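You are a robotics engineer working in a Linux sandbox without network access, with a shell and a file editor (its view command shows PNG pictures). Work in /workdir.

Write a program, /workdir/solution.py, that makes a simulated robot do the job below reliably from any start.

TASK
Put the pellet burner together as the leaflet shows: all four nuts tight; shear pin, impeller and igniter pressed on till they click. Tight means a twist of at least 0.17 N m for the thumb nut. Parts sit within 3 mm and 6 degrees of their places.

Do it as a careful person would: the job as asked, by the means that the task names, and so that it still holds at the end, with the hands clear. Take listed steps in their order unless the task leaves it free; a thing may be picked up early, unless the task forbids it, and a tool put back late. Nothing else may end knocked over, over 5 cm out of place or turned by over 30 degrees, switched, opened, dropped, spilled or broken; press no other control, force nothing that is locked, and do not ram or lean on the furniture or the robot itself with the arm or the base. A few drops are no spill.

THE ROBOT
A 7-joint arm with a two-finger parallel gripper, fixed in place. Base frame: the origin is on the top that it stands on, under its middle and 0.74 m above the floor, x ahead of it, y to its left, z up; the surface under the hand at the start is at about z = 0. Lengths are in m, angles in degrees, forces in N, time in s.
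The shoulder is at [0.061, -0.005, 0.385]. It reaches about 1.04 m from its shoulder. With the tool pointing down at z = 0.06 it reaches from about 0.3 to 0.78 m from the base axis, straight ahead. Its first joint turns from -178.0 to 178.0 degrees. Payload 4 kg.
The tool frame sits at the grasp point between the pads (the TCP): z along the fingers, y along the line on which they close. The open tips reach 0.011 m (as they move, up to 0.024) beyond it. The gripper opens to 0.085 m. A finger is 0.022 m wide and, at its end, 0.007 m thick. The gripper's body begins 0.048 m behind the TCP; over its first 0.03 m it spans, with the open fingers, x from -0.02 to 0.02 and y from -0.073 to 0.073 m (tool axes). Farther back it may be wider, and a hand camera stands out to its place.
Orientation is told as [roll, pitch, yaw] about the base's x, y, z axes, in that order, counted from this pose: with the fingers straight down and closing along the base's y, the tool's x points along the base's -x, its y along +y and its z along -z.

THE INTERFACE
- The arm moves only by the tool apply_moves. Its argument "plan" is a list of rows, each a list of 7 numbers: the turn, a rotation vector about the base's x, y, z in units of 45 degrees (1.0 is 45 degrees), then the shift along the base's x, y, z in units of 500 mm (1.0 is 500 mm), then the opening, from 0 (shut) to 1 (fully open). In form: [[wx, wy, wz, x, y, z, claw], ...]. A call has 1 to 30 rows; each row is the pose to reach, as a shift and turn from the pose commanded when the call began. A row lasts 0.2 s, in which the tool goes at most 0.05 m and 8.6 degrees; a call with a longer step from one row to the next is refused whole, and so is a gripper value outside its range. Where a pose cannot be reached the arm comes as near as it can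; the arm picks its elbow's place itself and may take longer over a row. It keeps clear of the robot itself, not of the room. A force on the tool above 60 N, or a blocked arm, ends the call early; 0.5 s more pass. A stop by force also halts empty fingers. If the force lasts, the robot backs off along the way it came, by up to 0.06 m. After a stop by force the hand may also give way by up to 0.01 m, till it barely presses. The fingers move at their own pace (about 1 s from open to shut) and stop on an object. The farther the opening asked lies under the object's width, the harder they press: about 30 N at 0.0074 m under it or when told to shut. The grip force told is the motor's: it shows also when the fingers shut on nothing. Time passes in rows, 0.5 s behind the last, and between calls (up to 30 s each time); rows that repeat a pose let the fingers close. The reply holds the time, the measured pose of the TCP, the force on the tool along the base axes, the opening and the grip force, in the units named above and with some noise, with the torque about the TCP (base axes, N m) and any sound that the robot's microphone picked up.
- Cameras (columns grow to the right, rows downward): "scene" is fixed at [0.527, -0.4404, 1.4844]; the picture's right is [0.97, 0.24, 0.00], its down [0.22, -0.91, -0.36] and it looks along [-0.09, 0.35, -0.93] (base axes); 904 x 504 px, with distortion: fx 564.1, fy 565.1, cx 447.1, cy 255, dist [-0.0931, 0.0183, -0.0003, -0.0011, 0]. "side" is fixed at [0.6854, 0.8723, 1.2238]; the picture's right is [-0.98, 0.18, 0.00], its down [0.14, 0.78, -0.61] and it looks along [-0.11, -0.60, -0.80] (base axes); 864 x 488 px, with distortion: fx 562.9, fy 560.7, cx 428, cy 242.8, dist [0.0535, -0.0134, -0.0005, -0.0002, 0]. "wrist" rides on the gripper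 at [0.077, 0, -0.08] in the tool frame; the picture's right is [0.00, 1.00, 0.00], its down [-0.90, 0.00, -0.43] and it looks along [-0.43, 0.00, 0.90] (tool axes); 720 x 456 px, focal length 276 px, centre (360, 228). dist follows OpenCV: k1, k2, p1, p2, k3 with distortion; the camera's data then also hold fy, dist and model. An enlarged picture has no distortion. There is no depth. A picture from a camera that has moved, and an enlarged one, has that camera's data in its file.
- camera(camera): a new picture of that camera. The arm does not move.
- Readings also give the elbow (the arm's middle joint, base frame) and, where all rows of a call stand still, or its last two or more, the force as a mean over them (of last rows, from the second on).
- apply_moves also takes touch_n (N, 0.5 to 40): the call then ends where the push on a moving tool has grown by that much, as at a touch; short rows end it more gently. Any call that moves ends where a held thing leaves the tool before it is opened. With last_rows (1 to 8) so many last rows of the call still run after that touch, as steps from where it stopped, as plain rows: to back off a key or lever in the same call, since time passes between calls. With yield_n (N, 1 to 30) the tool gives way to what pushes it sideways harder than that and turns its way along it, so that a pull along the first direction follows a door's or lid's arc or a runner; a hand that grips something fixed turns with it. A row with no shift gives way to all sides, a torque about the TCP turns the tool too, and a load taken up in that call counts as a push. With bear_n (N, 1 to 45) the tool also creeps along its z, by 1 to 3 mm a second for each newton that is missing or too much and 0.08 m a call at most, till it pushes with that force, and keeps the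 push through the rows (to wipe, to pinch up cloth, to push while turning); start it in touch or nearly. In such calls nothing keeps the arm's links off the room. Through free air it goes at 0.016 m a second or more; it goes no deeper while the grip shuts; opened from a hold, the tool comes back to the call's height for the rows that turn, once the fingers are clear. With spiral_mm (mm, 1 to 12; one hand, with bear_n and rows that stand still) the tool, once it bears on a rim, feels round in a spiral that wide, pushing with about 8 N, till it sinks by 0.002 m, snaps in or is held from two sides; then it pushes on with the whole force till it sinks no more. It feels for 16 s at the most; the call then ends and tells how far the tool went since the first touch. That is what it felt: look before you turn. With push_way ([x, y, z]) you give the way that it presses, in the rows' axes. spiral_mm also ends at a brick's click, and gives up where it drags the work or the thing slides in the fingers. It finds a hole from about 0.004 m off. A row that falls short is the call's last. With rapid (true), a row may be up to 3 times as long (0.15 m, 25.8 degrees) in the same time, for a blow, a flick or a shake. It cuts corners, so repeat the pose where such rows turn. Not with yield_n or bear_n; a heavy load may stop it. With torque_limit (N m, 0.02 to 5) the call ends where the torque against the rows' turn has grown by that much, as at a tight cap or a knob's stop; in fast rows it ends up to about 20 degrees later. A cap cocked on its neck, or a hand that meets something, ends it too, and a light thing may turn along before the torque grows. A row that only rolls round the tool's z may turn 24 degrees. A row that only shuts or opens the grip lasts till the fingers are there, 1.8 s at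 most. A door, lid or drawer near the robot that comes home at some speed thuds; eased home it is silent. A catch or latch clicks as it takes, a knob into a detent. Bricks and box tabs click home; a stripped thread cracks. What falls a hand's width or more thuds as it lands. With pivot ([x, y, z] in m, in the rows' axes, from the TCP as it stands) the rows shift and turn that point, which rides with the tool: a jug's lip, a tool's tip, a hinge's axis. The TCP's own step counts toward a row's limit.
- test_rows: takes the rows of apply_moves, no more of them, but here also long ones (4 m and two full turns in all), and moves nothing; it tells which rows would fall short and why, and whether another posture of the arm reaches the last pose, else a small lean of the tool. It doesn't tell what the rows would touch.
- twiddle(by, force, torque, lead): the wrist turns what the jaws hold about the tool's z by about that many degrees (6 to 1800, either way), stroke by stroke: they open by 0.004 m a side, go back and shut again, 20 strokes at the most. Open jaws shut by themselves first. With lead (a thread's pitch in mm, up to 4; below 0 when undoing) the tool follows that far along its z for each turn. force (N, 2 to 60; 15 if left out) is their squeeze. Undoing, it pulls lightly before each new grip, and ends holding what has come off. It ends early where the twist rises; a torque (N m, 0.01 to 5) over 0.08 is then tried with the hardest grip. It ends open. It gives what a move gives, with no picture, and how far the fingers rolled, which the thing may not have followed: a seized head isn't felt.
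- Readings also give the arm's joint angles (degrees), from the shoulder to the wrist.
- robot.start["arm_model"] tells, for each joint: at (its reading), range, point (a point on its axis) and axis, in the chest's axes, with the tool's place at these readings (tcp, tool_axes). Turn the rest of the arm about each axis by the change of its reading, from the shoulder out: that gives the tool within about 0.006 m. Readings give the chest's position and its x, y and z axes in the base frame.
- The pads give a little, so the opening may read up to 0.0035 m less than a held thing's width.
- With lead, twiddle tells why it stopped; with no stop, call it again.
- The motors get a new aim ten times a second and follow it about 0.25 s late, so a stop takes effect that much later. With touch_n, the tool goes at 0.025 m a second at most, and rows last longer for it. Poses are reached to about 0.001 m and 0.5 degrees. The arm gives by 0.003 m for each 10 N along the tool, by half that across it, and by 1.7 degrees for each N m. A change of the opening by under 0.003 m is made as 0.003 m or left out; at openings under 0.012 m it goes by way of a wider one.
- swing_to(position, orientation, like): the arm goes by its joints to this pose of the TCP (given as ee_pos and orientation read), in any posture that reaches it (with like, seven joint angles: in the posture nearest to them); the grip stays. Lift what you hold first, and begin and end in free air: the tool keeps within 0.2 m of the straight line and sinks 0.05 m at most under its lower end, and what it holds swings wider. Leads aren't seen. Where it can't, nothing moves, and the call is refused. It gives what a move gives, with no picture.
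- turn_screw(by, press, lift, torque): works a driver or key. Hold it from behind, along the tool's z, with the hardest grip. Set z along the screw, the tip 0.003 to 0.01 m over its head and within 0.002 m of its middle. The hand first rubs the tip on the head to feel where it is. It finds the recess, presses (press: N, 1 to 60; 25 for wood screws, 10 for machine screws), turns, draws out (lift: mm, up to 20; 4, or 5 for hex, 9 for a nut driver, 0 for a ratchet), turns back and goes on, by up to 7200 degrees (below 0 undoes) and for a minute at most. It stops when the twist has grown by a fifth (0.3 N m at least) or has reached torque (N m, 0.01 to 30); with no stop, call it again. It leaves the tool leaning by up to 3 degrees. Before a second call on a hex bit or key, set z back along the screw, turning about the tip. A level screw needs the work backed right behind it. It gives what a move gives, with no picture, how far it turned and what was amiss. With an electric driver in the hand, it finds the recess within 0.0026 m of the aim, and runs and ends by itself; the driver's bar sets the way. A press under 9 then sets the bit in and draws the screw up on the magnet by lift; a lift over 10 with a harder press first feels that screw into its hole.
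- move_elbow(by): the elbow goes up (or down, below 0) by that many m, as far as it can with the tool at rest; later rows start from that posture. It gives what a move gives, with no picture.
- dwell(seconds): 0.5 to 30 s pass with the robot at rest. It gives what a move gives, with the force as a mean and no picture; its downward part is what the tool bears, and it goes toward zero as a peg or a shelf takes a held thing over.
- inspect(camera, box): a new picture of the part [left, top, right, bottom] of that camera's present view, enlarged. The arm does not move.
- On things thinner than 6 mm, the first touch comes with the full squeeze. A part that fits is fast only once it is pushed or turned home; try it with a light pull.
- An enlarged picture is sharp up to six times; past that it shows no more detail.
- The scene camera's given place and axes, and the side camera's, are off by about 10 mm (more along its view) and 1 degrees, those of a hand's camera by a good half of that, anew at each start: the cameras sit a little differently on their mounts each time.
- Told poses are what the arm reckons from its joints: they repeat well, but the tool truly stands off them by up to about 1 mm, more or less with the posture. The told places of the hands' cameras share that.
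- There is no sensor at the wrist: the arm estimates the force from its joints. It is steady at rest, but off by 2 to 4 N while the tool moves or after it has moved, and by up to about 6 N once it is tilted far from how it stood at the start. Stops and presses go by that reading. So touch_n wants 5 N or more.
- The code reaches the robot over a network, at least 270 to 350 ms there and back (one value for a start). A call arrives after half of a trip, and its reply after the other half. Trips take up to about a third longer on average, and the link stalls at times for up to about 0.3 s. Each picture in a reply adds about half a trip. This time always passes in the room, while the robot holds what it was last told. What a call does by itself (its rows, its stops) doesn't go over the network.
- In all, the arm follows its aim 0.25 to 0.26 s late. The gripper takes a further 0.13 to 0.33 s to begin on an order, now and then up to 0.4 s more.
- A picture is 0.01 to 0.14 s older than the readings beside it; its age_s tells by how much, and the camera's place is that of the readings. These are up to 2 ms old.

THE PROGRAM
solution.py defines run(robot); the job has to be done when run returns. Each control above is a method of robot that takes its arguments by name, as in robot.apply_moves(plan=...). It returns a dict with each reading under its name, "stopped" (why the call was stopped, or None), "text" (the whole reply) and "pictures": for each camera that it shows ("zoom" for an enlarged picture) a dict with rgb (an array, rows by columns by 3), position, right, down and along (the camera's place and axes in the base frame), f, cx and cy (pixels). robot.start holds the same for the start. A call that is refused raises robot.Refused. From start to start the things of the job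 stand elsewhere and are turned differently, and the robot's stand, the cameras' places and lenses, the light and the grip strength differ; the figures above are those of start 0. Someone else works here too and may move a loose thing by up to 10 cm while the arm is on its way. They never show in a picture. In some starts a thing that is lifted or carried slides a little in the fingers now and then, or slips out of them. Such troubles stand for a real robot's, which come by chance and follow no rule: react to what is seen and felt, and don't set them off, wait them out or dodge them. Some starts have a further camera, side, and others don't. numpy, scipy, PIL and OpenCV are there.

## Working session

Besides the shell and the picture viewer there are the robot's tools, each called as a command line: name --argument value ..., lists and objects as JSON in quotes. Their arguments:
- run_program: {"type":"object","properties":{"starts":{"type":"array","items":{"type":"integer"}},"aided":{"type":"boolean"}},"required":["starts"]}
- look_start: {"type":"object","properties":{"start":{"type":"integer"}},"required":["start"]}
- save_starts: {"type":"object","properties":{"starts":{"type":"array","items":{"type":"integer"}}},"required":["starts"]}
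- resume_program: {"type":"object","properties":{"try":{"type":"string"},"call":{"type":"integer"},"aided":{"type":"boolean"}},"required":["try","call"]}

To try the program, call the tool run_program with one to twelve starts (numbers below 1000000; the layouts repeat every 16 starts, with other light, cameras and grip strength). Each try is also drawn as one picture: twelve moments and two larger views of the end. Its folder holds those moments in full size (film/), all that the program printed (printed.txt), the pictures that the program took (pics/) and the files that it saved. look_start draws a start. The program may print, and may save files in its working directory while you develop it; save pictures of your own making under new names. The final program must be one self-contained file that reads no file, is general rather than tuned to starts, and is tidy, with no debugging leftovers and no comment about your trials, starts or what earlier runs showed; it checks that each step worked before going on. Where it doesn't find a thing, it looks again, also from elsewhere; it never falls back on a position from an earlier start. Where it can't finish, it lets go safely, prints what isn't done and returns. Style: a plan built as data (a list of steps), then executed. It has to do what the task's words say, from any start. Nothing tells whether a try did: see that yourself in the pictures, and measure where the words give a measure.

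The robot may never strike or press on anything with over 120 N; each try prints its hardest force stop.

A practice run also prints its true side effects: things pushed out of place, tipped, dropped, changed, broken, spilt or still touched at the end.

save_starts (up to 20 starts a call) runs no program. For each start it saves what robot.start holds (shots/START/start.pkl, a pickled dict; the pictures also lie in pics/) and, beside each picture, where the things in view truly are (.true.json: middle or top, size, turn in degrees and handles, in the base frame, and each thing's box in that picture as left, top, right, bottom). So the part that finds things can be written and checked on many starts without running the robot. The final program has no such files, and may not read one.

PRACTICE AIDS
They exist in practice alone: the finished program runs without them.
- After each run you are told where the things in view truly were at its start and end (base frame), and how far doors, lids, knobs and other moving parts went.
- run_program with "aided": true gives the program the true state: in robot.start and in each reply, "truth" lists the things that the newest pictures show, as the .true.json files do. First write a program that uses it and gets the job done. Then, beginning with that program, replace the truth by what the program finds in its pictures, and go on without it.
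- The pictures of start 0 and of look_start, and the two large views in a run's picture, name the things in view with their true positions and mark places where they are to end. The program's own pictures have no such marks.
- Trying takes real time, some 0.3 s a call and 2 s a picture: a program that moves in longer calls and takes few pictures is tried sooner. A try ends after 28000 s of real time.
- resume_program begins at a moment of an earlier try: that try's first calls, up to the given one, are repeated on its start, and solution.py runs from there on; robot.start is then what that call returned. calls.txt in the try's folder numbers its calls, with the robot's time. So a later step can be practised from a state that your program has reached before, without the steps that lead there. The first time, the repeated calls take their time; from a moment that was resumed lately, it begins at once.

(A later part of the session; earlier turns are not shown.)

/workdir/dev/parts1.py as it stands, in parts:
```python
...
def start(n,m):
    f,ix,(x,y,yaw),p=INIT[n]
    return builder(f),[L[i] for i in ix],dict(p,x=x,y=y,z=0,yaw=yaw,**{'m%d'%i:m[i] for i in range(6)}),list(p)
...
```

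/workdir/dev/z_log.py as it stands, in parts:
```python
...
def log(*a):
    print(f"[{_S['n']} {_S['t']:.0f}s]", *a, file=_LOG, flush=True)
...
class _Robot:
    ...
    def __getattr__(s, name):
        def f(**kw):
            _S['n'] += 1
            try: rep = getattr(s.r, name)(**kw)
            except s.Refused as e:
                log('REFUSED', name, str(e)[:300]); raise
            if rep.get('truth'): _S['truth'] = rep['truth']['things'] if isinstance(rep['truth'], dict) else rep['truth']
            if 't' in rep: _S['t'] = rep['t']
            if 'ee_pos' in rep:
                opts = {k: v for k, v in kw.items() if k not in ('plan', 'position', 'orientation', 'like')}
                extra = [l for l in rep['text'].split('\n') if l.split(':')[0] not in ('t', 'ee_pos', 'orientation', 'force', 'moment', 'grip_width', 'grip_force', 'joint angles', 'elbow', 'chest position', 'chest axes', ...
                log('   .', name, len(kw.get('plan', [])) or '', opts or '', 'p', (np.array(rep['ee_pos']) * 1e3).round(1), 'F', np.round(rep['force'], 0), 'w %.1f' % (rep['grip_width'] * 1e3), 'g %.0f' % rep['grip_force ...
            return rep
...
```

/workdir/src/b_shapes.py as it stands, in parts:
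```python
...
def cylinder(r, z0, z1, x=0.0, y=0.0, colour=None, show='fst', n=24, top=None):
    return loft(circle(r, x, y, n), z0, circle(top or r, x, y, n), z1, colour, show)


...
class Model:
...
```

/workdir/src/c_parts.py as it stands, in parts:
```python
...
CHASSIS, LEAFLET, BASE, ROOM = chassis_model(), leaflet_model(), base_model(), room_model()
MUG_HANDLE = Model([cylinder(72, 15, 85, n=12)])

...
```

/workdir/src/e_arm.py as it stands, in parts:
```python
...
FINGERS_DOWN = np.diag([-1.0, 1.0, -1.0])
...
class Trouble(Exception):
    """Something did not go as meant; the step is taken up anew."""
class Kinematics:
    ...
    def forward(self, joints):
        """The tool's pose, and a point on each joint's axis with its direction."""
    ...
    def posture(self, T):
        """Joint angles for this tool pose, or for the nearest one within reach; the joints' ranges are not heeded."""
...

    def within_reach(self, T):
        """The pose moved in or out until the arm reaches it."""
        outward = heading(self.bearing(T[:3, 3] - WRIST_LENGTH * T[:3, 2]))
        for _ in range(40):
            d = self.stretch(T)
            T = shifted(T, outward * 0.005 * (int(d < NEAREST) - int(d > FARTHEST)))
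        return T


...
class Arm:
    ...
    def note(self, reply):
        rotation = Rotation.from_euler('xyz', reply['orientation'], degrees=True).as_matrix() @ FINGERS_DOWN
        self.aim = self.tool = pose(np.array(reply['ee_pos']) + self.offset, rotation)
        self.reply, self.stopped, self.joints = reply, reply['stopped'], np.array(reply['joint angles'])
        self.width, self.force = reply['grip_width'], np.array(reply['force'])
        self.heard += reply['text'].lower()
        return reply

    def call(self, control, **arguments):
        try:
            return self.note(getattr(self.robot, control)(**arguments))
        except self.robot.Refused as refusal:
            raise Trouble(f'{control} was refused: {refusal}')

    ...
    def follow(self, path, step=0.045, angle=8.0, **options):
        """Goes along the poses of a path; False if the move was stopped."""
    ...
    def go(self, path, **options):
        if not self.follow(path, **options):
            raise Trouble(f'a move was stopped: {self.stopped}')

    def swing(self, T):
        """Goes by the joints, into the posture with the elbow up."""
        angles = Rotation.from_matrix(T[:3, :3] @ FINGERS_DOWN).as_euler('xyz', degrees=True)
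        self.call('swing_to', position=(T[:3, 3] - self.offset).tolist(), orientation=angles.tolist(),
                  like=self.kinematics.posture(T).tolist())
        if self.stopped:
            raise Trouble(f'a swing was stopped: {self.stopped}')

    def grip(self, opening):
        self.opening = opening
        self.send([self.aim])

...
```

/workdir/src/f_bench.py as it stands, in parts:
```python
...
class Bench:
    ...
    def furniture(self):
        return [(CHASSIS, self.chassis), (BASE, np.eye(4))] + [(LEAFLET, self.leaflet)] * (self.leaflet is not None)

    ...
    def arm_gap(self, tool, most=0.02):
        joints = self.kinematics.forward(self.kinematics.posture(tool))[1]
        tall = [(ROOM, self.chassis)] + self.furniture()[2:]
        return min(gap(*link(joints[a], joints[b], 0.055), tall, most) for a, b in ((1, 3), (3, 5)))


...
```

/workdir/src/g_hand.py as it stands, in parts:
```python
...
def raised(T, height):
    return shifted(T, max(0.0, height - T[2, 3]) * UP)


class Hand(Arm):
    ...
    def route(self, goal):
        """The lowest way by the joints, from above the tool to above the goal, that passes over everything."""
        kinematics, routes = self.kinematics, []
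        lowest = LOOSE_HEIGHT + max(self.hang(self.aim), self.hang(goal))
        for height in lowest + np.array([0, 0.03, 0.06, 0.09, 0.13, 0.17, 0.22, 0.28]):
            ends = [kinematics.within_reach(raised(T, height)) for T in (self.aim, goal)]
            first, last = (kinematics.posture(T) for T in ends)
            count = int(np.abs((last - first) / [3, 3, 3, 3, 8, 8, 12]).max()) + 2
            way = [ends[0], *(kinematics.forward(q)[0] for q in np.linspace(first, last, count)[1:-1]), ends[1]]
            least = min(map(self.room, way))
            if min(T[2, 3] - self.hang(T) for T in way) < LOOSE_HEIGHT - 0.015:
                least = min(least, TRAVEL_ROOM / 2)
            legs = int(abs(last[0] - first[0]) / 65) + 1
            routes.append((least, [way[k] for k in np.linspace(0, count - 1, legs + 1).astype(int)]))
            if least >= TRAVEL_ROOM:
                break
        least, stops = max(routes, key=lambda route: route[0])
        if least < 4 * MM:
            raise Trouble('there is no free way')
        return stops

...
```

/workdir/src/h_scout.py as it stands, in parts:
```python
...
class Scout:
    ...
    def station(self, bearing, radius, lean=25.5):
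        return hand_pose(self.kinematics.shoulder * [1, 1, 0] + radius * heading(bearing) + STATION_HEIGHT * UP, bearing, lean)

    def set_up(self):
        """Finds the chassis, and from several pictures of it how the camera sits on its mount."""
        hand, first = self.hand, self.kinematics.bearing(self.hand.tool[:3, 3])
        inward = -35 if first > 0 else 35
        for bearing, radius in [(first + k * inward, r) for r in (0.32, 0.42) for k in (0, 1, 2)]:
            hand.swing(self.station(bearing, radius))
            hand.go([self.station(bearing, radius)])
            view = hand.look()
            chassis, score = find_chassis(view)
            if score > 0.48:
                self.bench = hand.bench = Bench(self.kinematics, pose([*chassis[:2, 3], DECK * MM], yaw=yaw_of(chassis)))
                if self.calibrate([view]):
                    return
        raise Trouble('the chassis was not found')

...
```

```bash
cd /workdir && for k in 0 1 2 3; do echo "-- $k"; cut -c1-200 runs/009_start$k/log.txt | tail -22; done; python - <<'E'
import pickle
for k in (1,3):
    s=pickle.load(open(f'shots/{k}/start.pkl','rb'))
    print(s['ee_pos'], s['joint angles'])
E
```

```text
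-- 0
[1 8s]    . swing_to   p [366.8 -90.7 480.4] F [1. 2. 1.] w 85.1 g 0 q [-16 -18   1 112   0  59   0]  
[2 9s]    . apply_moves 1  p [366.8 -90.8 479.4] F [0. 2. 2.] w 85.1 g 0 q [-16 -17   1 112   0  60   0]  joints allow a turn about the tool's z of: [10.0, -250.0]
[4 18s]    . swing_to   p [431.2  17.  270.3] F [1. 0. 1.] w 85.1 g 0 q [  5  18   3 112  -1  49 -99]  
[5 19s]    . apply_moves 1  p [433.2  17.  269.6] F [0. 0. 1.] w 85.1 g 0 q [  5  19   3 112  -2  50 -98]  joints allow a turn about the tool's z of: [150.0, -350.0]
[7 25s]    . swing_to   p [431.7  16.8 199.9] F [-0.  1.  1.] w 85.1 g 0 q [  2  26   0 117   0  36   0]  
[8 26s]    . apply_moves 1  p [431.7  16.8 199.9] F [-0.  1.  1.] w 85.1 g 0 q [  2  26   0 117   0  36   0]  joints allow a turn about the tool's z of: [240.0, -240.0]
[10 33s]    . swing_to   p [431.3  16.7 219.6] F [1. 0. 2.] w 85.1 g 0 q [  1  24  -1 116   1  40 100]  
[11 34s]    . apply_moves 1  p [432.7  17.1 220.7] F [ 1. -1.  1.] w 85.1 g 0 q [  1  24  -1 116   1  41 100]  joints allow a turn about the tool's z of: [340.0, -140.0]
[12 34s] set_up (436.6 16.5 60.0 | [0. 0.] -134.8) mount [-2.   -5.67  4.38] [-0.13  0.16  0.12] cpu 3
[13 38s]    . swing_to   p [ 286.5 -350.3  340.6] F [2. 1. 2.] w 85.1 g 0 q [-58  11   0 109   0  48  51]  
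[14 42s]    . swing_to   p [-150.5 -363.3  479.8] F [ 0. -1.  2.] w 85.1 g 0 q [-116   -3    5  102    0   56    0]  
[15 43s]    . apply_moves 1  p [-149.6 -364.8  479.6] F [-1. -1.  2.] w 85.1 g 0 q [-115   -3    4  102    1   56   -1]  joints allow a turn about the tool's z of: [170.0, -170.0]
[20 43s] REFUSED swing_to it found no way there; nothing moved
[20 43s] TROUBLE in survey swing_to was refused: it found no way there; nothing moved
-- 1
[1 0s] REFUSED swing_to it found no way there; nothing moved
[1 0s] TROUBLE in set_up swing_to was refused: it found no way there; nothing moved
-- 2
[1 8s]    . swing_to   p [354.5 126.5 480.1] F [-0.  2. -0.] w 85.2 g 0 q [ 21 -17  -1 112  -1  60   1]  
[2 9s]    . apply_moves 1  p [353.6 125.9 480. ] F [-1.  1.  0.] w 85.2 g 0 q [ 21 -18  -1 113  -1  59   1]  joints allow a turn about the tool's z of: [130.0, -250.0]
[4 18s]    . swing_to   p [340.3   7.4 269.7] F [ 1. -0.  1.] w 85.2 g 0 q [  4   8   3 127  -1  45 -99]  
[5 19s]    . apply_moves 1  p [340.3   7.5 269.8] F [ 1. -0.  1.] w 85.2 g 0 q [  4   8   3 127  -1  45 -99]  joints allow a turn about the tool's z of: [80.0, -360.0]
[7 25s]    . swing_to   p [340.3   7.2 200.3] F [0. 2. 2.] w 85.2 g 0 q [ -1  18  -2 133   1  29  -1]  
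[8 27s]    . apply_moves 1  p [339.6   8.1 200.1] F [-0.  0.  1.] w 85.2 g 0 q [ -1  18  -2 133   1  29  -1]  joints allow a turn about the tool's z of: [270.0, -270.0]
[10 33s]    . swing_to   p [340.3   7.9 219.9] F [-2. -0.  0.] w 85.2 g 0 q [  0  15  -2 132   1  34  99]  
[11 34s]    . apply_moves 1  p [340.3   7.8 219.8] F [-2. -0.  0.] w 85.2 g 0 q [  0  15  -2 132   1  34 100]  joints allow a turn about the tool's z of: [360.0, -170.0]
[12 34s] set_up (336.4 11.6 60.0 | [0. 0.] -45.2) mount [-2.34 -0.79 10.89] [-0.26 -0.43 -0.4 ] cpu 3
[13 41s]    . swing_to   p [ 270.3 -363.2  480.2] F [-1. -0. -0.] w 85.2 g 0 q [-58  -3   2 102   0  56   0]  
[14 42s]    . apply_moves 1  p [ 270.3 -363.1  479.7] F [-1. -0.  0.] w 85.2 g 0 q [-58  -4   2 102   0  56  -1]  joints allow a turn about the tool's z of: [170.0, -170.0]
[19 47s]    . swing_to   p [ 577.5 -187.5  479.9] F [-2. -1.  0.] w 85.2 g 0 q [-21  15  -1  81   0  59   0]  
[20 48s]    . apply_moves 1  p [ 577.2 -187.5  479.8] F [-1. -1.  1.] w 85.2 g 0 q [-21  14  -1  82   0  58   0]  joints allow a turn about the tool's z of: [190.0, -220.0]
[25 52s]    . swing_to   p [ 454.2 -143.   479.4] F [ 0. -1.  1.] w 85.2 g 0 q [-22  -3  -1 102   0  56   0]  
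[26 53s]    . apply_moves 1  p [ 456.3 -143.5  481.1] F [-1. -1.  1.] w 85.2 g 0 q [-22  -3  -1 101   0  56   0]  joints allow a turn about the tool's z of: [170.0, -170.0]
[31 58s]    . swing_to   p [385.8 153.7 485.4] F [ 0. -1.  2.] w 85.2 g 0 q [ 24 -12  -1 108   0  59   0]  
[32 61s]    . swing_to   p [163.  282.2 480.2] F [0. 2. 1.] w 85.2 g 0 q [ 68 -20  -1 114  -1  61   1]  
[33 62s]    . apply_moves 1  p [163.2 282.1 480.3] F [0. 2. 1.] w 85.2 g 0 q [ 68 -20  -1 114  -1  61   2]  joints allow a turn about the tool's z of: [220.0, -240.0]
[38 62s] REFUSED swing_to it found no way there; nothing moved
[38 62s] TROUBLE in survey swing_to was refused: it found no way there; nothing moved
-- 3
[1 0s] REFUSED swing_to it found no way there; nothing moved
[1 0s] TROUBLE in set_up swing_to was refused: it found no way there; nothing moved
[0.3256, -0.3958, 0.2969] [-54.1, 28.2, 3.3, 90.1, -1.8, 61.6, -122.1]
[0.5225, -0.2961, 0.3076] [-18.6, 38.2, 26.3, 73.2, -16.6, 72.4, -135.0]
```

```bash
cd /workdir && python - <<'E'
def sub(p,a,b,cnt=1):
    s=open(p).read(); assert a in s,(p,a); open(p,'w').write(s.replace(a,b,cnt))
sub('src/c_parts.py','''MUG_HANDLE = Model([cylinder(72, 15, 85, n=12)])''','''MAST, MUG_HANDLE = Model([cylinder(58, 120, 1100, -55, 168, n=12)]), Model([cylinder(72, 15, 85, n=12)])''')
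sub('src/f_bench.py','''        tall = [(ROOM, self.chassis)] + self.furniture()[2:]''','''        tall = [(ROOM, self.chassis), (MAST, np.eye(4))] + self.furniture()[2:]''')
sub('src/h_scout.py','''        for bearing, radius in [(first + k * inward, r) for r in (0.32, 0.42) for k in (0, 1, 2)]:
            hand.swing(self.station(bearing, radius))
            hand.go([self.station(bearing, radius)])
''','''        for T in [self.station(first + k * inward, *spot) for spot in ((0.36, 16), (0.46, 25.5)) for k in (0, 1, 2)]:
            hand.swing(T)
            hand.go([T])
''')
sub('src/e_arm.py','''        angles = Rotation.from_matrix(T[:3, :3] @ FINGERS_DOWN).as_euler('xyz', degrees=True)
        self.call('swing_to', position=(T[:3, 3] - self.offset).tolist(), orientation=angles.tolist(),
                  like=self.kinematics.posture(T).tolist())
        if self.stopped:
            raise Trouble(f'a swing was stopped: {self.stopped}')
''','''        angles = Rotation.from_matrix(T[:3, :3] @ FINGERS_DOWN).as_euler('xyz', degrees=True)
        try:
            self.note(self.robot.swing_to(position=(T[:3, 3] - self.offset).tolist(), orientation=angles.tolist(),
                                          like=self.kinematics.posture(T).tolist()))
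        except self.robot.Refused:
            self.follow(self.kinematics.way(self.aim, T)[1:])
        if self.stopped:
            raise Trouble(f'a swing was stopped: {self.stopped}')
''')
sub('src/e_arm.py','''    def within_reach(self, T):''','''    def way(self, A, B):
        """Tool poses from A to B as all joints turn evenly."""
        first, last = self.posture(A), self.posture(B)
        count = int(np.abs((last - first) / [3, 3, 3, 3, 8, 8, 12]).max()) + 2
        return [A, *(self.forward(joints)[0] for joints in np.linspace(first, last, count)[1:-1]), B]

    def within_reach(self, T):''')
sub('src/g_hand.py','''            ends = [kinematics.within_reach(raised(T, height)) for T in (self.aim, goal)]
            first, last = (kinematics.posture(T) for T in ends)
            count = int(np.abs((last - first) / [3, 3, 3, 3, 8, 8, 12]).max()) + 2
            way = [ends[0], *(kinematics.forward(q)[0] for q in np.linspace(first, last, count)[1:-1]), ends[1]]
''','''            way = kinematics.way(*(kinematics.within_reach(raised(T, height)) for T in (self.aim, goal)))
''')
sub('src/g_hand.py','''            legs = int(abs(last[0] - first[0]) / 65) + 1
            routes.append((least, [way[k] for k in np.linspace(0, count - 1, legs + 1).astype(int)]))''','''            legs = int(abs(kinematics.posture(way[-1])[0] - kinematics.posture(way[0])[0]) / 65) + 1
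            routes.append((least, [way[k] for k in np.linspace(0, len(way) - 1, legs + 1).astype(int)]))''')
sub('dev/z_log.py',"'chest axes', 'truth')","""'chest axes', 'truth', "joints allow a turn about the tool's z of")""")
E
dev/build.sh dev/z_log.py
cat > dev/lg.sh <<'E'
#!/bin/bash
# lg.sh run start [grep -v pattern]: the log without the call lines
grep -v '^\[[0-9]* [0-9]*s\]    \. ' /workdir/runs/$1_start$2/log.txt | cut -c1-${3:-190}
E
chmod +x dev/lg.sh
```

```text
1703 solution.py
```

run_program --starts '[0,1,2]' --aided true

```text
start 0: the program ran to its end; ended at 873 s after 171 calls; force stops 0; side effects: none; picture: runs/010_start0/film.png
truly, at the start (base frame, m): fire pot middle [0.319, -0.224, 0.03], turned 66.0 degrees; flame spreader middle [-0.031, -0.194, 0.023], turned 45.0 degrees; combustion fan middle [0.441, 0.285, 0.013], turned -157.0 degrees; fan guard middle [0.61, 0.409, 0.004], turned -59.0 degrees; auger motor middle [0.64, 0.185, 0.037], turned -135.0 degrees; nylon bearing middle [0.752, -0.002, 0.014], turned -143.0 degrees; auger middle [0.547, -0.092, 0.02], turned 50.0 degrees; auger cover middle [0.868, 0.065, 0.024], turned 116.0 degrees; pellet funnel middle [0.236, 0.013, 0.023], turned -77.0 degrees; thumb nut middle [0.336, -0.418, 0.012], turned -100.0 degrees; thumb nut middle [0.277, -0.334, 0.012], turned -35.0 degrees; thumb nut middle [0.249, -0.075, 0.012], turned 116.0 degrees; thumb nut middle [0.205, -0.429, 0.012], turned -177.0 degrees; igniter rod middle [0.183, -0.236, 0.046], turned -116.0 degrees; cooling impeller middle [0.736, 0.24, 0.011], turned 152.0 degrees; shear pin middle [0.165, -0.272, 0.054], turned -116.0 degrees
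truly, at the end (base frame, m): fire pot middle [0.345, -0.05, 0.045], turned 45.0 degrees; flame spreader middle [-0.031, -0.194, 0.023], turned 45.0 degrees; combustion fan middle [0.494, -0.013, 0.073], turned 135.0 degrees; fan guard middle [0.494, -0.012, 0.089], turned -135.0 degrees; auger motor middle [0.64, 0.185, 0.037], turned -135.0 degrees; nylon bearing middle [0.752, -0.002, 0.014], turned -143.0 degrees; auger middle [0.547, -0.092, 0.02], turned 50.0 degrees; auger cover middle [0.868, 0.065, 0.024], turned 116.0 degrees; pellet funnel middle [0.236, 0.013, 0.023], turned -77.0 degrees; thumb nut middle [0.389, -0.095, 0.074], turned 112.0 degrees; thumb nut middle [0.494, -0.047, 0.104], turned 139.0 degrees; thumb nut middle [0.249, -0.075, 0.012], turned 116.0 degrees; thumb nut middle [0.494, 0.022, 0.104], turned 14.0 degrees; igniter rod middle [0.183, -0.236, 0.046], turned -116.0 degrees; cooling impeller middle [0.736, 0.24, 0.011], turned 152.0 degrees; shear pin middle [0.165, -0.272, 0.054], turned -116.0 degrees
nut: there is no way to hold the nut
nut: there is no way to hold the nut
nut: there is no way to hold the nut
Stopped, as the nut could not be fitted. Not fitted: nut, bearing, motor, auger, impeller, pin, cover, igniter, spreader, funnel.

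start 1: the program ran to its end; ended at 1120 s after 268 calls; force stops 0; side effects: none; picture: runs/010_start1/film.png
truly, at the start (base frame, m): fire pot middle [0.036, -0.246, 0.03], turned 167.0 degrees; flame spreader middle [0.334, -0.316, 0.023], turned -80.0 degrees; combustion fan middle [0.318, 0.178, 0.013], turned 154.0 degrees; fan guard middle [0.199, 0.242, 0.004], turned -38.0 degrees; auger motor middle [0.286, 0.384, 0.037], turned -172.0 degrees; nylon bearing middle [0.418, 0.265, 0.014], turned 170.0 degrees; auger middle [0.457, -0.184, 0.019], turned -68.0 degrees; auger cover middle [0.504, 0.235, 0.024], turned 89.0 degrees; pellet funnel middle [0.472, -0.331, 0.023], turned 145.0 degrees; thumb nut middle [0.148, -0.398, 0.012], turned -54.0 degrees; thumb nut middle [0.212, -0.468, 0.012], turned 137.0 degrees; thumb nut middle [0.257, -0.626, 0.012], turned -51.0 degrees; thumb nut middle [0.345, -0.613, 0.012], turned 51.0 degrees; igniter rod middle [0.385, -0.414, 0.046], turned -57.0 degrees; cooling impeller middle [0.34, 0.282, 0.011], turned -151.0 degrees; shear pin middle [0.407, -0.447, 0.054], turned -57.0 degrees
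truly, at the end (base frame, m): fire pot middle [0.281, -0.191, 0.045], turned 90.0 degrees; flame spreader middle [0.334, -0.316, 0.023], turned -80.0 degrees; combustion fan middle [0.358, -0.06, 0.072], turned 90.0 degrees; fan guard middle [0.359, -0.06, 0.089], turned -90.0 degrees; auger motor middle [0.28, 0.048, 0.097], turned -90.0 degrees; nylon bearing middle [0.28, -0.016, 0.074], turned 90.0 degrees; auger middle [0.437, -0.222, 0.013], turned -68.0 degrees; auger cover middle [0.504, 0.235, 0.024], turned 89.0 degrees; pellet funnel middle [0.469, -0.333, 0.023], turned 157.0 degrees; thumb nut middle [0.218, -0.192, 0.078], turned -92.0 degrees; thumb nut middle [0.383, -0.085, 0.104], turned -60.0 degrees; thumb nut middle [0.342, -0.192, 0.074], turned 96.0 degrees; thumb nut middle [0.333, -0.036, 0.104], turned -148.0 degrees; igniter rod middle [0.385, -0.414, 0.046], turned -57.0 degrees; cooling impeller middle [0.34, 0.282, 0.011], turned -151.0 degrees; shear pin middle [0.407, -0.447, 0.054], turned -57.0 degrees
auger: the fingers did not close on the auger
auger: the auger was not where it had been
auger: a move was stopped: stopped in row 4: the held thing left the tool; the commanded pose is now the measured one
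Stopped, as the auger could not be fitted. Not fitted: auger, impeller, pin, cover, igniter, spreader, funnel.

start 2: the program ran to its end; ended at 704 s after 170 calls; force stops 0; side effects: none; picture: runs/010_start2/film.png
truly, at the start (base frame, m): fire pot middle [0.329, -0.349, 0.03], turned 47.0 degrees; flame spreader middle [0.678, -0.314, 0.023], turned 11.0 degrees; combustion fan middle [0.143, 0.265, 0.013], turned -143.0 degrees; fan guard middle [-0.003, 0.3, 0.004], turned 54.0 degrees; auger motor middle [0.355, 0.45, 0.037], turned 173.0 degrees; nylon bearing middle [0.037, 0.235, 0.014], turned -168.0 degrees; auger middle [0.481, 0.125, 0.019], turned 132.0 degrees; auger cover middle [0.107, 0.365, 0.024], turned 57.0 degrees; pellet funnel middle [0.639, -0.08, 0.023], turned 108.0 degrees; thumb nut middle [0.512, -0.14, 0.012], turned 72.0 degrees; thumb nut middle [0.473, -0.417, 0.012], turned -150.0 degrees; thumb nut middle [0.573, -0.118, 0.012], turned 142.0 degrees; thumb nut middle [0.782, -0.127, 0.012], turned 8.0 degrees; igniter rod middle [0.474, -0.263, 0.046], turned -53.0 degrees; cooling impeller middle [0.313, 0.273, 0.011], turned -39.0 degrees; shear pin middle [0.499, -0.295, 0.054], turned -53.0 degrees
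truly, at the end (base frame, m): fire pot middle [0.405, -0.079, 0.045], turned 134.0 degrees; flame spreader middle [0.678, -0.314, 0.023], turned 11.0 degrees; combustion fan middle [0.366, 0.07, 0.073], turned -135.0 degrees; fan guard middle [0.366, 0.069, 0.089], turned 45.0 degrees; auger motor middle [0.355, 0.45, 0.037], turned 173.0 degrees; nylon bearing middle [0.037, 0.235, 0.014], turned -168.0 degrees; auger middle [0.481, 0.125, 0.019], turned 132.0 degrees; auger cover middle [0.107, 0.365, 0.024], turned 57.0 degrees; pellet funnel middle [0.639, -0.08, 0.023], turned 108.0 degrees; thumb nut middle [0.509, -0.147, 0.01], turned 41.0 degrees; thumb nut middle [0.332, 0.069, 0.104], turned 7.0 degrees; thumb nut middle [0.401, 0.069, 0.104], turned -82.0 degrees; thumb nut middle [0.782, -0.127, 0.012], turned 8.0 degrees; igniter rod middle [0.474, -0.263, 0.046], turned -53.0 degrees; cooling impeller middle [0.313, 0.273, 0.011], turned -39.0 degrees; shear pin middle [0.499, -0.295, 0.054], turned -53.0 degrees
nut: a move was stopped: stopped in row 3: the held thing left the tool; the commanded pose is now the measured one
nut: the nut is not seen in the fingers
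nut: the nut is not seen in the fingers
Stopped, as the nut could not be fitted. Not fitted: nut, nut, bearing, motor, auger, impeller, pin, cover, igniter, spreader, funnel.
```

```bash
cd /workdir; dev/lg.sh 010 1; grep -n twiddle runs/010_start1/log.txt | cut -c1-520 | head -6
```

```text
[12 34s] set_up (299.2 -79.8 60.0 | [0. 0.] -89.8) mount [-0.42 -0.3  15.19] [ 0.46 -0.21 -0.07] cpu 4
[44 71s] survey stations 5 spreader:1.20 fan:1.16 rest:1.12 nut:1.11 nut:1.08 stand:1.05 igniter:1.00 pin:1.00 nut:1.05 funnel:1.04 impeller:1.04 cover:1.03 guard:1.02 motor:1.00 auger:0.99 
[44 71s] choose == fan hold (1.7 -0.0 28.3 | [ 0. -8.] 180.0) w 60 cost 0.7 open 74 
[48 109s] refit fan 1.26 (319.2 178.3 -0.1 | [-0.2  0. ] 64.0) d[ 0.32 -1.34  2.26] r[ 0.26  0.48 -0.03] vs-truth [ 1.15  0.36 -0.51] yaw -0 tilt 0 
[55 121s] gauge d[-0.27  0.2   0.13] r[0.24 0.37 0.06] m [0.68 0.93] vs-truth [1.83 0.27 0.55] yaw 0 tilt 0 
[56 121s] sight_seat d[-0.22 -0.15  0.1 ] r[ 0.    0.   -0.08] m [0.8  0.22] 
[60 131s] lower to -2.0 () -> 0.3 off [-0.11 -0.48] 
[63 134s] seated fan (-19.6 60.6 0.0 | [-0.1  0. ] 89.7) d[-0.15 -0.35  0.  ] r[-0.    0.   -0.33] vs-truth [ 1.61 -0.07 -0.3 ] yaw -0 tilt 0
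[63 134s] choose == pot hold (-2.5 1.5 68.3 | [ -0. -12.] -30.0) w 62 cost 1.0 open 76 
[69 144s] refit pot 1.00 (37.0 -246.6 -0.2 | [-0.1  0.1] 167.4) d[-0.66 -1.03  1.14] r[-0.38  0.1  -0.43] vs-truth [ 0.96 -0.67 -0.6 ] yaw 0 tilt 0 
[76 159s] gauge d[0.61 0.01 0.46] r[ 0.17  0.22 -0.2 ] m [0.76 0.78] vs-truth [0.46 0.07 0.25] yaw 0 tilt 0 
[77 159s] sight_seat d[-0.53  0.07 -0.13] r[ 0.    0.   -0.03] m [0.67 0.34] 
[81 167s] lower to -2.0 () -> -1.4 off [0.43 0.75] 
[84 170s] seated pot (112.0 -16.9 -42.7 | [0. 0.] -179.5) d[0.58 0.29 0.  ] r[ 0.   -0.    0.54] vs-truth [ 0.75 -0.74  1.76] yaw 1 tilt 0
[84 170s] choose == guard hold (-3.4 0.0 22.8 | [  0. -12.] 180.0) w 60 cost 1.0 open 74 
[90 182s] refit guard 1.19 (200.1 242.8 0.1 | [ 0.1 -0.2] 52.4) d[ 0.62 -1.82 -0.73] r[ 0.71  0.14 -0.25] vs-truth [ 1.07  0.8  -0.53] yaw 0 tilt 0 
[98 197s] gauge d[ 0.37  0.3  -0.33] r[-0.2   0.24  0.24] m [0.88 0.95] vs-truth [1.   0.6  0.02] yaw -0 tilt 0 
[99 197s] sight_seat d[0.3  0.25 0.24] r[0.   0.   0.03] m [0.75 0.28] 
[101 202s] lower to -2.0 () -> 0.4 off [ 0.57 -0.42] 
[104 205s] seated guard (-20.0 61.7 25.0 | [-0.1  0.1] 90.2) d[ 0.94 -0.04  0.  ] r[-0.   -0.    0.24] vs-truth [ 1.53  0.52 -0.41] yaw 0 tilt 0
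[104 205s] choose == nut hold (0.3 -0.5 34.0 | [-0. -2.] 120.0) w 25 cost 0.2 open 39 
[108 214s] refit nut 1.19 (346.1 -612.5 0.5 | [0. 0.] -8.1) d[-1.93  0.81  0.35] r[ 0.23  0.07 -3.59] vs-truth [1.06 0.47 0.02] yaw -0 tilt 0 
[115 229s] gauge d[ 0.01  0.28 -0.28] r[-0.07 -0.29  0.24] m [0.8  0.68] vs-truth [1.33 0.45 0.11] yaw -0 tilt 1 
[116 229s] sight_seat d[ 0.33 -0.43 -0.11] r[0.   0.   0.01] m [0.75 0.28] 
[120 235s] lower to 9 () -> 9.1 off [0.07 0.15] 
[127 443s] seated nut (-45.3 35.6 33.0 | [0.  0.1] 151.8) d[-0.58  0.74  0.  ] r[-0.    0.    1.78] vs-truth [1.69 0.42 0.59] yaw -0 tilt 0
[127 443s] choose == nut hold (0.0 0.0 33.7 | [0. 0.] 105.0) w 25 cost 0.0 open 39 
[131 452s] refit nut 1.02 (213.3 -467.9 0.2 | [ 0. -0.] 12.1) d[-1.11 -0.01  0.21] r[ 0.16 -0.02  7.66] vs-truth [ 1.29  0.07 -0.31] yaw 0 tilt 0 
[138 465s] gauge d[ 0.18  0.16 -0.29] r[ 0.17  0.2  -0.36] m [0.77 0.72] vs-truth [ 1.03  0.31 -0.21] yaw -0 tilt 0 
[139 465s] sight_seat d[-0.72 -0.04  0.06] r[ 0.    0.   -0.03] m [0.87 0.24] 
[143 471s] lower to 9 () -> 9.5 off [-0.69 -0.3 ] 
[149 673s] seated nut (4.0 85.2 33.0 | [0.  0.1] 150.0) d[-0.17  0.56  0.  ] r[-0.   -0.   -0.02] vs-truth [0.66 1.08 0.62] yaw 0 tilt 0
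[149 673s] choose == nut hold (0.0 0.0 33.7 | [0. 0.] 105.0) w 25 cost 0.0 open 39 
[153 682s] refit nut 1.18 (257.2 -626.2 0.4 | [ 0.1 -0.2] 8.6) d[-2.44  0.87  0.51] r[0.25 0.06 3.73] vs-truth [ 0.19 -0.22 -0.13] yaw -0 tilt 0 
[160 696s] gauge d[-0.96  0.21 -0.42] r[ 0.07  0.1  -0.22] m [0.74 0.72] vs-truth [0.93 0.25 0.18] yaw 0 tilt 0 
[161 696s] sight_seat d[ 0.01 -0.1   0.44] r[0.   0.   0.04] m [0.87 0.19] 
[165 702s] lower to 10 () -> 9.9 off [-0.68 -0.3 ] 
[171 904s] seated nut (111.6 44.6 3.0 | [-0.   0.1] 130.2) d[-0.29  0.67  0.  ] r[ 0.   -0.   -4.78] vs-truth [1.23 0.4  0.79] yaw 0 tilt 0
[171 904s] choose == nut hold (-0.0 -2.5 35.0 | [-0. -8.] 90.0) w 25 cost 0.7 open 39 
[175 911s] refit nut 1.21 (148.9 -398.6 0.4 | [0.1 0.2] 6.0) d[-0.91  0.    0.08] r[ 0.06 -0.13 -1.71] vs-truth [ 0.97 -0.57 -0.08] yaw 0 tilt 0 
[182 923s] gauge d[0.09 0.29 0.08] r[-0.12  0.03  0.3 ] m [0.83 0.69] vs-truth [ 1.31 -0.33  0.78] yaw -0 tilt 0 
[183 923s] sight_seat d[ 0.06  0.12 -0.28] r[0.   0.   0.02] m [0.77 0.23] 
[187 929s] lower to 10 () -> 9.8 off [ 0.52 -0.37] 
[191 996s] seated nut (112.6 -78.9 3.0 | [-0.   0.1] 136.7) d[ 0.97 -0.27 -0.  ] r[-0.   0.   1.7] vs-truth [ 1.75 -0.67 -3.69] yaw -0 tilt 0
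[191 996s] choose == bearing hold (-0.0 -4.0 36.0 | [ -0. -12.] 90.0) w 12 cost 1.3 open 26 
[197 1011s] refit bearing 1.16 (419.1 265.4 -0.1 | [ 0.3 -0.1] 169.1) d[ 0.54 -2.68 -0.07] r[-0.13  0.26 -0.07] vs-truth [ 1.18  0.42 -0.32] yaw -1 tilt 0 
[204 1024s] gauge d[-0.82  0.23 -0.06] r[-0.07 -1.19  0.17] m [0.64 0.73] vs-truth [1.09 0.05 0.29] yaw 0 tilt 1 
[205 1024s] sight_seat d[ 0.68  0.18 -0.23] r[0.   0.   0.01] m [0.73 0.27] 
[209 1030s] lower to -2.0 () -> 7.3 off [-0.11 -0.29] 
[212 1032s] gauge d[ 0.34 -0.04 -0.33] r[-0.03  1.3   0.07] m [0.59 0.73] vs-truth [ 1.28 -0.34 -0.07] yaw 0 tilt 1 
[213 1032s] sight_seat d[ 0.02 -0.22 -0.12] r[ 0.    0.   -0.03] m [0.81 0.27] 
[217 1038s] lower to -2.0 () -> 0.9 off [-0.1   0.02] 
[220 1041s] seated bearing (-63.9 -17.6 -0.0 | [0.1 0.2] -179.5) d[-0.12  0.25  0.  ] r[-0.    0.    0.52] vs-truth [ 1.34 -0.04 -0.29] yaw 1 tilt 0
[220 1041s] choose == motor hold (-2.8 0.0 42.0 | [  0. -12.] -0.0) w 49 cost 1.0 open 63 
[225 1050s] refit motor 1.17 (304.3 387.2 0.0 | [-0.3  0.2] -172.2) d[ 1.55 -1.89  0.42] r[ 0.03 -0.91  0.5 ] vs-truth [ 1.14  0.74 -0.04] yaw -0 tilt 0 
[232 1065s] gauge d[ 0.46  0.41 -0.25] r[-0.22  0.55 -0.08] m [0.58 0.93] vs-truth [ 2.17  0.94 -0.05] yaw 1 tilt 0 
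[233 1065s] sight_seat d[ 0.32  0.82 -0.16] r[0.   0.   0.04] m [0.87 0.21] 
[237 1072s] lower to -2.0 () -> 1.0 off [-0.19  0.05] 
[240 1075s] seated motor (-145.9 -18.1 0.0 | [-0.1 -0.1] 0.2) d[-0.57  0.28  0.  ] r[-0.    0.    0.21] vs-truth [ 1.17  1.56 -0.03] yaw 0 tilt 0
[240 1075s] choose == auger hold (86.7 0.0 22.8 | [  0. -12.] 180.0) w 28 cost 1.1 open 42 
[245 1085s] refit auger 1.29 (428.6 -109.0 24.7 | [-0.3  3.4] -68.3) d[-0.08 -1.24  2.63] r[ 1.16  0.48 -0.17] vs-truth [ 1.66 -0.43  0.89] yaw -0 tilt 4 
[250 1094s] TROUBLE in fetch the fingers did not close on the auger
[250 1094s] choose == auger hold (86.7 0.0 22.8 | [  0. -12.] 180.0) w 28 cost 1.1 open 42 
[253 1097s] refit auger 0.20 (428.6 -109.0 24.7 | [-0.3  3.4] -68.3) d[0. 0. 0.] r[0. 0. 0.] vs-truth [-2.34 -1.43  0.89] yaw -19 tilt 9 
[260 1102s] find_again auger 
[260 1102s] TROUBLE in fetch the auger was not where it had been
[260 1102s] choose == auger hold (86.7 0.0 22.8 | [  0. -12.] 180.0) w 28 cost 1.0 open 42 
[264 1112s] refit auger 1.05 (409.0 -121.9 20.7 | [0.6 1. ] -49.1) d[ 0.54 -0.46  2.58] r[ 0.88  0.6  -0.47] vs-truth [ 1.28 -0.45  0.23] yaw -0 tilt 9 
[268 1120s] TROUBLE in line_up a move was stopped: stopped in row 4: the held thing left the tool; the commanded pose is now the measured one
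[268 1120s] TROUBLE in enter a move was stopped: stopped in row 4: the held thing left the tool; the commanded pose is now the measured one
107:[121 299s]    . twiddle  {'by': 1800, 'force': 15, 'torque': 0.25, 'lead': 1.0} p [334.8 -36.  133.1] F [-1.  1. -1.] w 35.3 g 0 q [  32   42   58  138  -66   39 -161]  mean force: [-1.37, 0.25, -1.34] | fingers rolled: 960.0 | strokes: 6
108:[122 359s]    . twiddle  {'by': 1800, 'force': 15, 'torque': 0.25, 'lead': 1.0} p [334.1 -37.  132.7] F [-0.  0. -1.] w 35.3 g 0 q [  31   42   57  138  -66   38 -160]  mean force: [-0.21, 0.94, -0.72] | fingers rolled: 720.0 | strokes: 5
109:[123 419s]    . twiddle  {'by': 1800, 'force': 15, 'torque': 0.25, 'lead': 1.0} p [334.9 -36.4 132.4] F [-1.  2. -0.] w 35.3 g 0 q [  31   42   57  138  -66   38 -161]  mean force: [-0.63, 1.79, -0.6] | fingers rolled: 720.0 | strokes: 5
110:[124 441s]    . twiddle  {'by': 1800, 'force': 15, 'torque': 0.25, 'lead': 1.0} p [334.8 -36.1 132.4] F [-1. -1. -1.] w 35.3 g 0 q [  4  31  17 137 -33  17 -38] STOP the twist at the wrist rose to the torque asked for mean force: [-1.04, -0.7, -1.01] | fingers rolled: 12.0 | strokes: 2 | stopped: the twist at the wrist rose to the torque asked for
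132:[144 534s]    . twiddle  {'by': 1800, 'force': 15, 'torque': 0.25, 'lead': 1.0} p [383.3 -84.9 133.7] F [-0. -1. -1.] w 35.3 g 0 q [  24   45   57  129  -63   42 -156]  mean force: [-0.21, -0.91, -0.77] | fingers rolled: 940.0 | strokes: 6
133:[145 607s]    . twiddle  {'by': 1800, 'force': 15, 'torque': 0.25, 'lead': 1.0} p [383.1 -84.7 131.7] F [ 0. -0. -0.] w 35.3 g 0 q [  25   46   59  129  -64   43 -166]  mean force: [0.23, -0.26, -0.46] | fingers rolled: 910.0 | strokes: 6
```

```bash
cd /workdir && sed -n '/^\[117 /,/^\[121 /p;/^\[14[3-8] /p;/^\[16[5-9] /p;/^\[18[7-9] /p;/^\[24[5-9] /p;/^\[250 /p;/^\[26[4-8] /p' runs/010_start1/log.txt | sed 's/mean force: [^|]*//' | cut -c1-260; echo; tail -12 runs/010_start2/log.txt | cut -c1-200; ls runs/010_start1/pics | tail -12
```

```text
[117 231s]    . apply_moves 1  p [335.  -34.5 141.6] F [-1.  0.  0.] w 23.0 g 42 q [ -8  29  -1 136   1  17   7]  
[118 232s]    . apply_moves 1  p [335.7 -36.3 141.8] F [-1.  0. -0.] w 23.0 g 42 q [ -9  29  -1 136   1  17   7]  
[119 234s]    . apply_moves 1  p [335.  -34.9 141.2] F [-1.  0. -1.] w 23.0 g 42 q [ -8  29  -1 136   1  17   7]  
[120 235s]    . apply_moves 3 {'touch_n': 6.0} p [335.1 -35.2 134.9] F [-1. -0. -1.] w 23.0 g 42 q [ -8  30  -1 136   1  16   7]  
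[120 235s] lower to 9 () -> 9.1 off [0.07 0.15] 
[121 299s]    . twiddle  {'by': 1800, 'force': 15, 'torque': 0.25, 'lead': 1.0} p [334.8 -36.  133.1] F [-1.  1. -1.] w 35.3 g 0 q [  32   42   58  138  -66   39 -161]  | fingers rolled: 960.0 | strokes: 6
[143 471s]    . apply_moves 3 {'touch_n': 6.0} p [382.4 -84.7 135.6] F [-2.  1.  1.] w 23.0 g 42 q [-15  32   0 127   0  20  -1]  
[143 471s] lower to 9 () -> 9.5 off [-0.69 -0.3 ] 
[144 534s]    . twiddle  {'by': 1800, 'force': 15, 'torque': 0.25, 'lead': 1.0} p [383.3 -84.9 133.7] F [-0. -1. -1.] w 35.3 g 0 q [  24   45   57  129  -63   42 -156]  | fingers rolled: 940.0 | strokes: 6
[145 607s]    . twiddle  {'by': 1800, 'force': 15, 'torque': 0.25, 'lead': 1.0} p [383.1 -84.7 131.7] F [ 0. -0. -0.] w 35.3 g 0 q [  25   46   59  129  -64   43 -166]  | fingers rolled: 910.0 | strokes: 6
[146 670s]    . twiddle  {'by': 1800, 'force': 15, 'torque': 0.25, 'lead': 1.0} p [383.1 -84.4 130.2] F [-1.  1. -0.] w 35.3 g 0 q [ -1  34  19 129 -30  20 -38] STOP the twist at the wrist rose to the torque asked for | fingers rolled: 543.0 | strokes: 6 | sto
[147 671s]    . apply_moves 1  p [383.1 -84.4 130.2] F [-1.  1. -0.] w 35.3 g 0 q [ -1  34  19 129 -30  20 -38]  
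[148 673s]    . apply_moves 3  p [382.2 -83.5 175.8] F [-1.  1. -2.] w 35.3 g 0 q [  6  27  26 128 -24  29 -43]  
[165 702s]    . apply_moves 3 {'touch_n': 6.0} p [ 343.3 -193.2  105.9] F [-1.  1. -1.] w 23.0 g 41 q [-35  38   0 126   1  16   4]  
[165 702s] lower to 10 () -> 9.9 off [-0.68 -0.3 ] 
[166 766s]    . twiddle  {'by': 1800, 'force': 15, 'torque': 0.25, 'lead': 1.0} p [ 342.7 -192.3  103.6] F [-1.  1. -1.] w 35.3 g 0 q [   2   49   54  128  -70   41 -157]  | fingers rolled: 950.0 | strokes: 6
[167 838s]    . twiddle  {'by': 1800, 'force': 15, 'torque': 0.25, 'lead': 1.0} p [ 342.5 -191.3  101.5] F [ 0.  1. -2.] w 35.3 g 0 q [   3   49   53  128  -70   40 -158]  | fingers rolled: 900.0 | strokes: 6
[168 901s]    . twiddle  {'by': 1800, 'force': 15, 'torque': 0.25, 'lead': 1.0} p [ 342.8 -192.2   99.9] F [ 0.  0. -1.] w 35.3 g 0 q [-20  40  20 128 -41  19 -32] STOP the twist at the wrist rose to the torque asked for | fingers rolled: 553.0 | strokes: 6 | 
[169 902s]    . apply_moves 1  p [ 342.8 -192.2   99.9] F [ 0.  0. -1.] w 35.3 g 0 q [-20  40  20 128 -41  19 -32]  
[187 929s]    . apply_moves 3 {'touch_n': 6.0} p [ 220.5 -194.5  107. ] F [-0.  0. -1.] w 23.0 g 42 q [-50  36   0 135   2  17   4]  
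[187 929s] lower to 10 () -> 9.8 off [ 0.52 -0.37] 
[188 993s]    . twiddle  {'by': 1800, 'force': 15, 'torque': 0.25, 'lead': 1.0} p [ 221.2 -195.4  115.1] F [-1.  2.  0.] w 0.0 g 34 q [ -14   44   52  136  -59   38 -112] STOP the grip shut on nothing | fingers rolled: 741.0 | strokes: 5 | stopped: the grip sh
[189 995s]    . apply_moves 1  p [ 221.1 -195.4  115. ] F [-1.  2. -0.] w 34.9 g 0 q [ -14   44   52  136  -59   38 -112]  
[245 1085s] refit auger 1.29 (428.6 -109.0 24.7 | [-0.3  3.4] -68.3) d[-0.08 -1.24  2.63] r[ 1.16  0.48 -0.17] vs-truth [ 1.66 -0.43  0.89] yaw -0 tilt 4 
[246 1086s]    . apply_moves 1  p [ 464.7 -200.7   82.9] F [-1.  1.  0.] w 41.8 g 0 q [-33  53   0  92 -11  48 -27]  
[247 1089s]    . apply_moves 9 {'touch_n': 6.0} p [ 460.8 -190.3   41.7] F [-1.  1.  1.] w 41.8 g 0 q [-32  57  -1  94 -12  43 -27]  
[248 1091s]    . apply_moves 1  p [ 463.8 -190.    43.7] F [3. 2. 2.] w 21.6 g 42 q [-32  57  -1  94 -13  43 -27]  
[249 1093s]    . apply_moves 1  p [ 463.9 -189.9   43.5] F [-1.  1. -0.] w 41.0 g 0 q [-32  57  -1  93 -13  43 -27]  
[250 1094s]    . apply_moves 2  p [ 462.7 -206.6   98.6] F [ 1.  1. -0.] w 41.0 g 0 q [-33  52   0  91 -11  51 -27]  
[250 1094s] TROUBLE in fetch the fingers did not close on the auger
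[250 1094s] choose == auger hold (86.7 0.0 22.8 | [  0. -12.] 180.0) w 28 cost 1.1 open 42 
[264 1112s] refit auger 1.05 (409.0 -121.9 20.7 | [0.6 1. ] -49.1) d[ 0.54 -0.46  2.58] r[ 0.88  0.6  -0.47] vs-truth [ 1.28 -0.45  0.23] yaw -0 tilt 9 
[265 1114s]    . apply_moves 1  p [ 471.4 -194.6   82.8] F [-1.  2.  2.] w 41.0 g 0 q [-29  53   0  92  -7  48 -14]  
[266 1116s]    . apply_moves 9 {'touch_n': 6.0} p [ 466.  -188.1   41.9] F [1. 2. 2.] w 41.0 g 0 q [-29  57   0  93  -8  42 -14]  
[267 1118s]    . apply_moves 1  p [ 466.7 -187.7   42.1] F [3. 3. 2.] w 26.3 g 42 q [-29  57   0  93  -8  42 -14]  
[268 1120s]    . apply_moves 4  p [ 464.5 -188.3  157. ] F [ 0.  2. -1.] w 0.0 g 22 q [-28  44   1  93  -7  55 -16] STOP stopped in row 4: the held thing left the tool; the commanded pose is now the measured one stopped in row 4: the held thing left the tool; 
[268 1120s] TROUBLE in line_up a move was stopped: stopped in row 4: the held thing left the tool; the commanded pose is now the measured one
[268 1120s] TROUBLE in enter a move was stopped: stopped in row 4: the held thing left the tool; the commanded pose is now the measured one

[165 699s]    . apply_moves 3  p [ 510.4 -140.6  140.4] F [-1.  2.  1.] w 0.0 g 18 q [-19  42  -2 101   1  37  12] STOP stopped in row 3: the held thing left the tool; the commanded pose is now the me
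[165 699s] TROUBLE in line_up a move was stopped: stopped in row 3: the held thing left the tool; the commanded pose is now the measured one
[165 699s] TROUBLE in enter a move was stopped: stopped in row 3: the held thing left the tool; the commanded pose is now the measured one
[166 701s]    . swing_to   p [448.3 -36.5 139. ] F [-2.  3. -0.] w 0.0 g 24 q [ -5  35   0 117   0  27   5]  
[167 702s]    . apply_moves 1  p [448.3 -36.  118.9] F [-2.  2.  1.] w 0.0 g 24 q [ -5  38   0 117   0  24   5]  
[168 702s] TROUBLE in gauge the nut is not seen in the fingers
[168 702s] TROUBLE in line_up the nut is not seen in the fingers
[168 702s] TROUBLE in enter the nut is not seen in the fingers
[169 704s]    . apply_moves 1  p [448.3 -36.1 119.1] F [-1.  2.  1.] w 0.0 g 24 q [ -5  38   0 117   0  24   5]  
[170 704s] TROUBLE in gauge the nut is not seen in the fingers
[170 704s] TROUBLE in line_up the nut is not seen in the fingers
[170 704s] TROUBLE in enter the nut is not seen in the fingers
290_zoom.json
290_zoom.png
295_zoom.json
295_zoom.png
296_zoom.json
296_zoom.png
297_zoom.json
297_zoom.png
298_zoom.json
298_zoom.png
302_zoom.json
302_zoom.png
```

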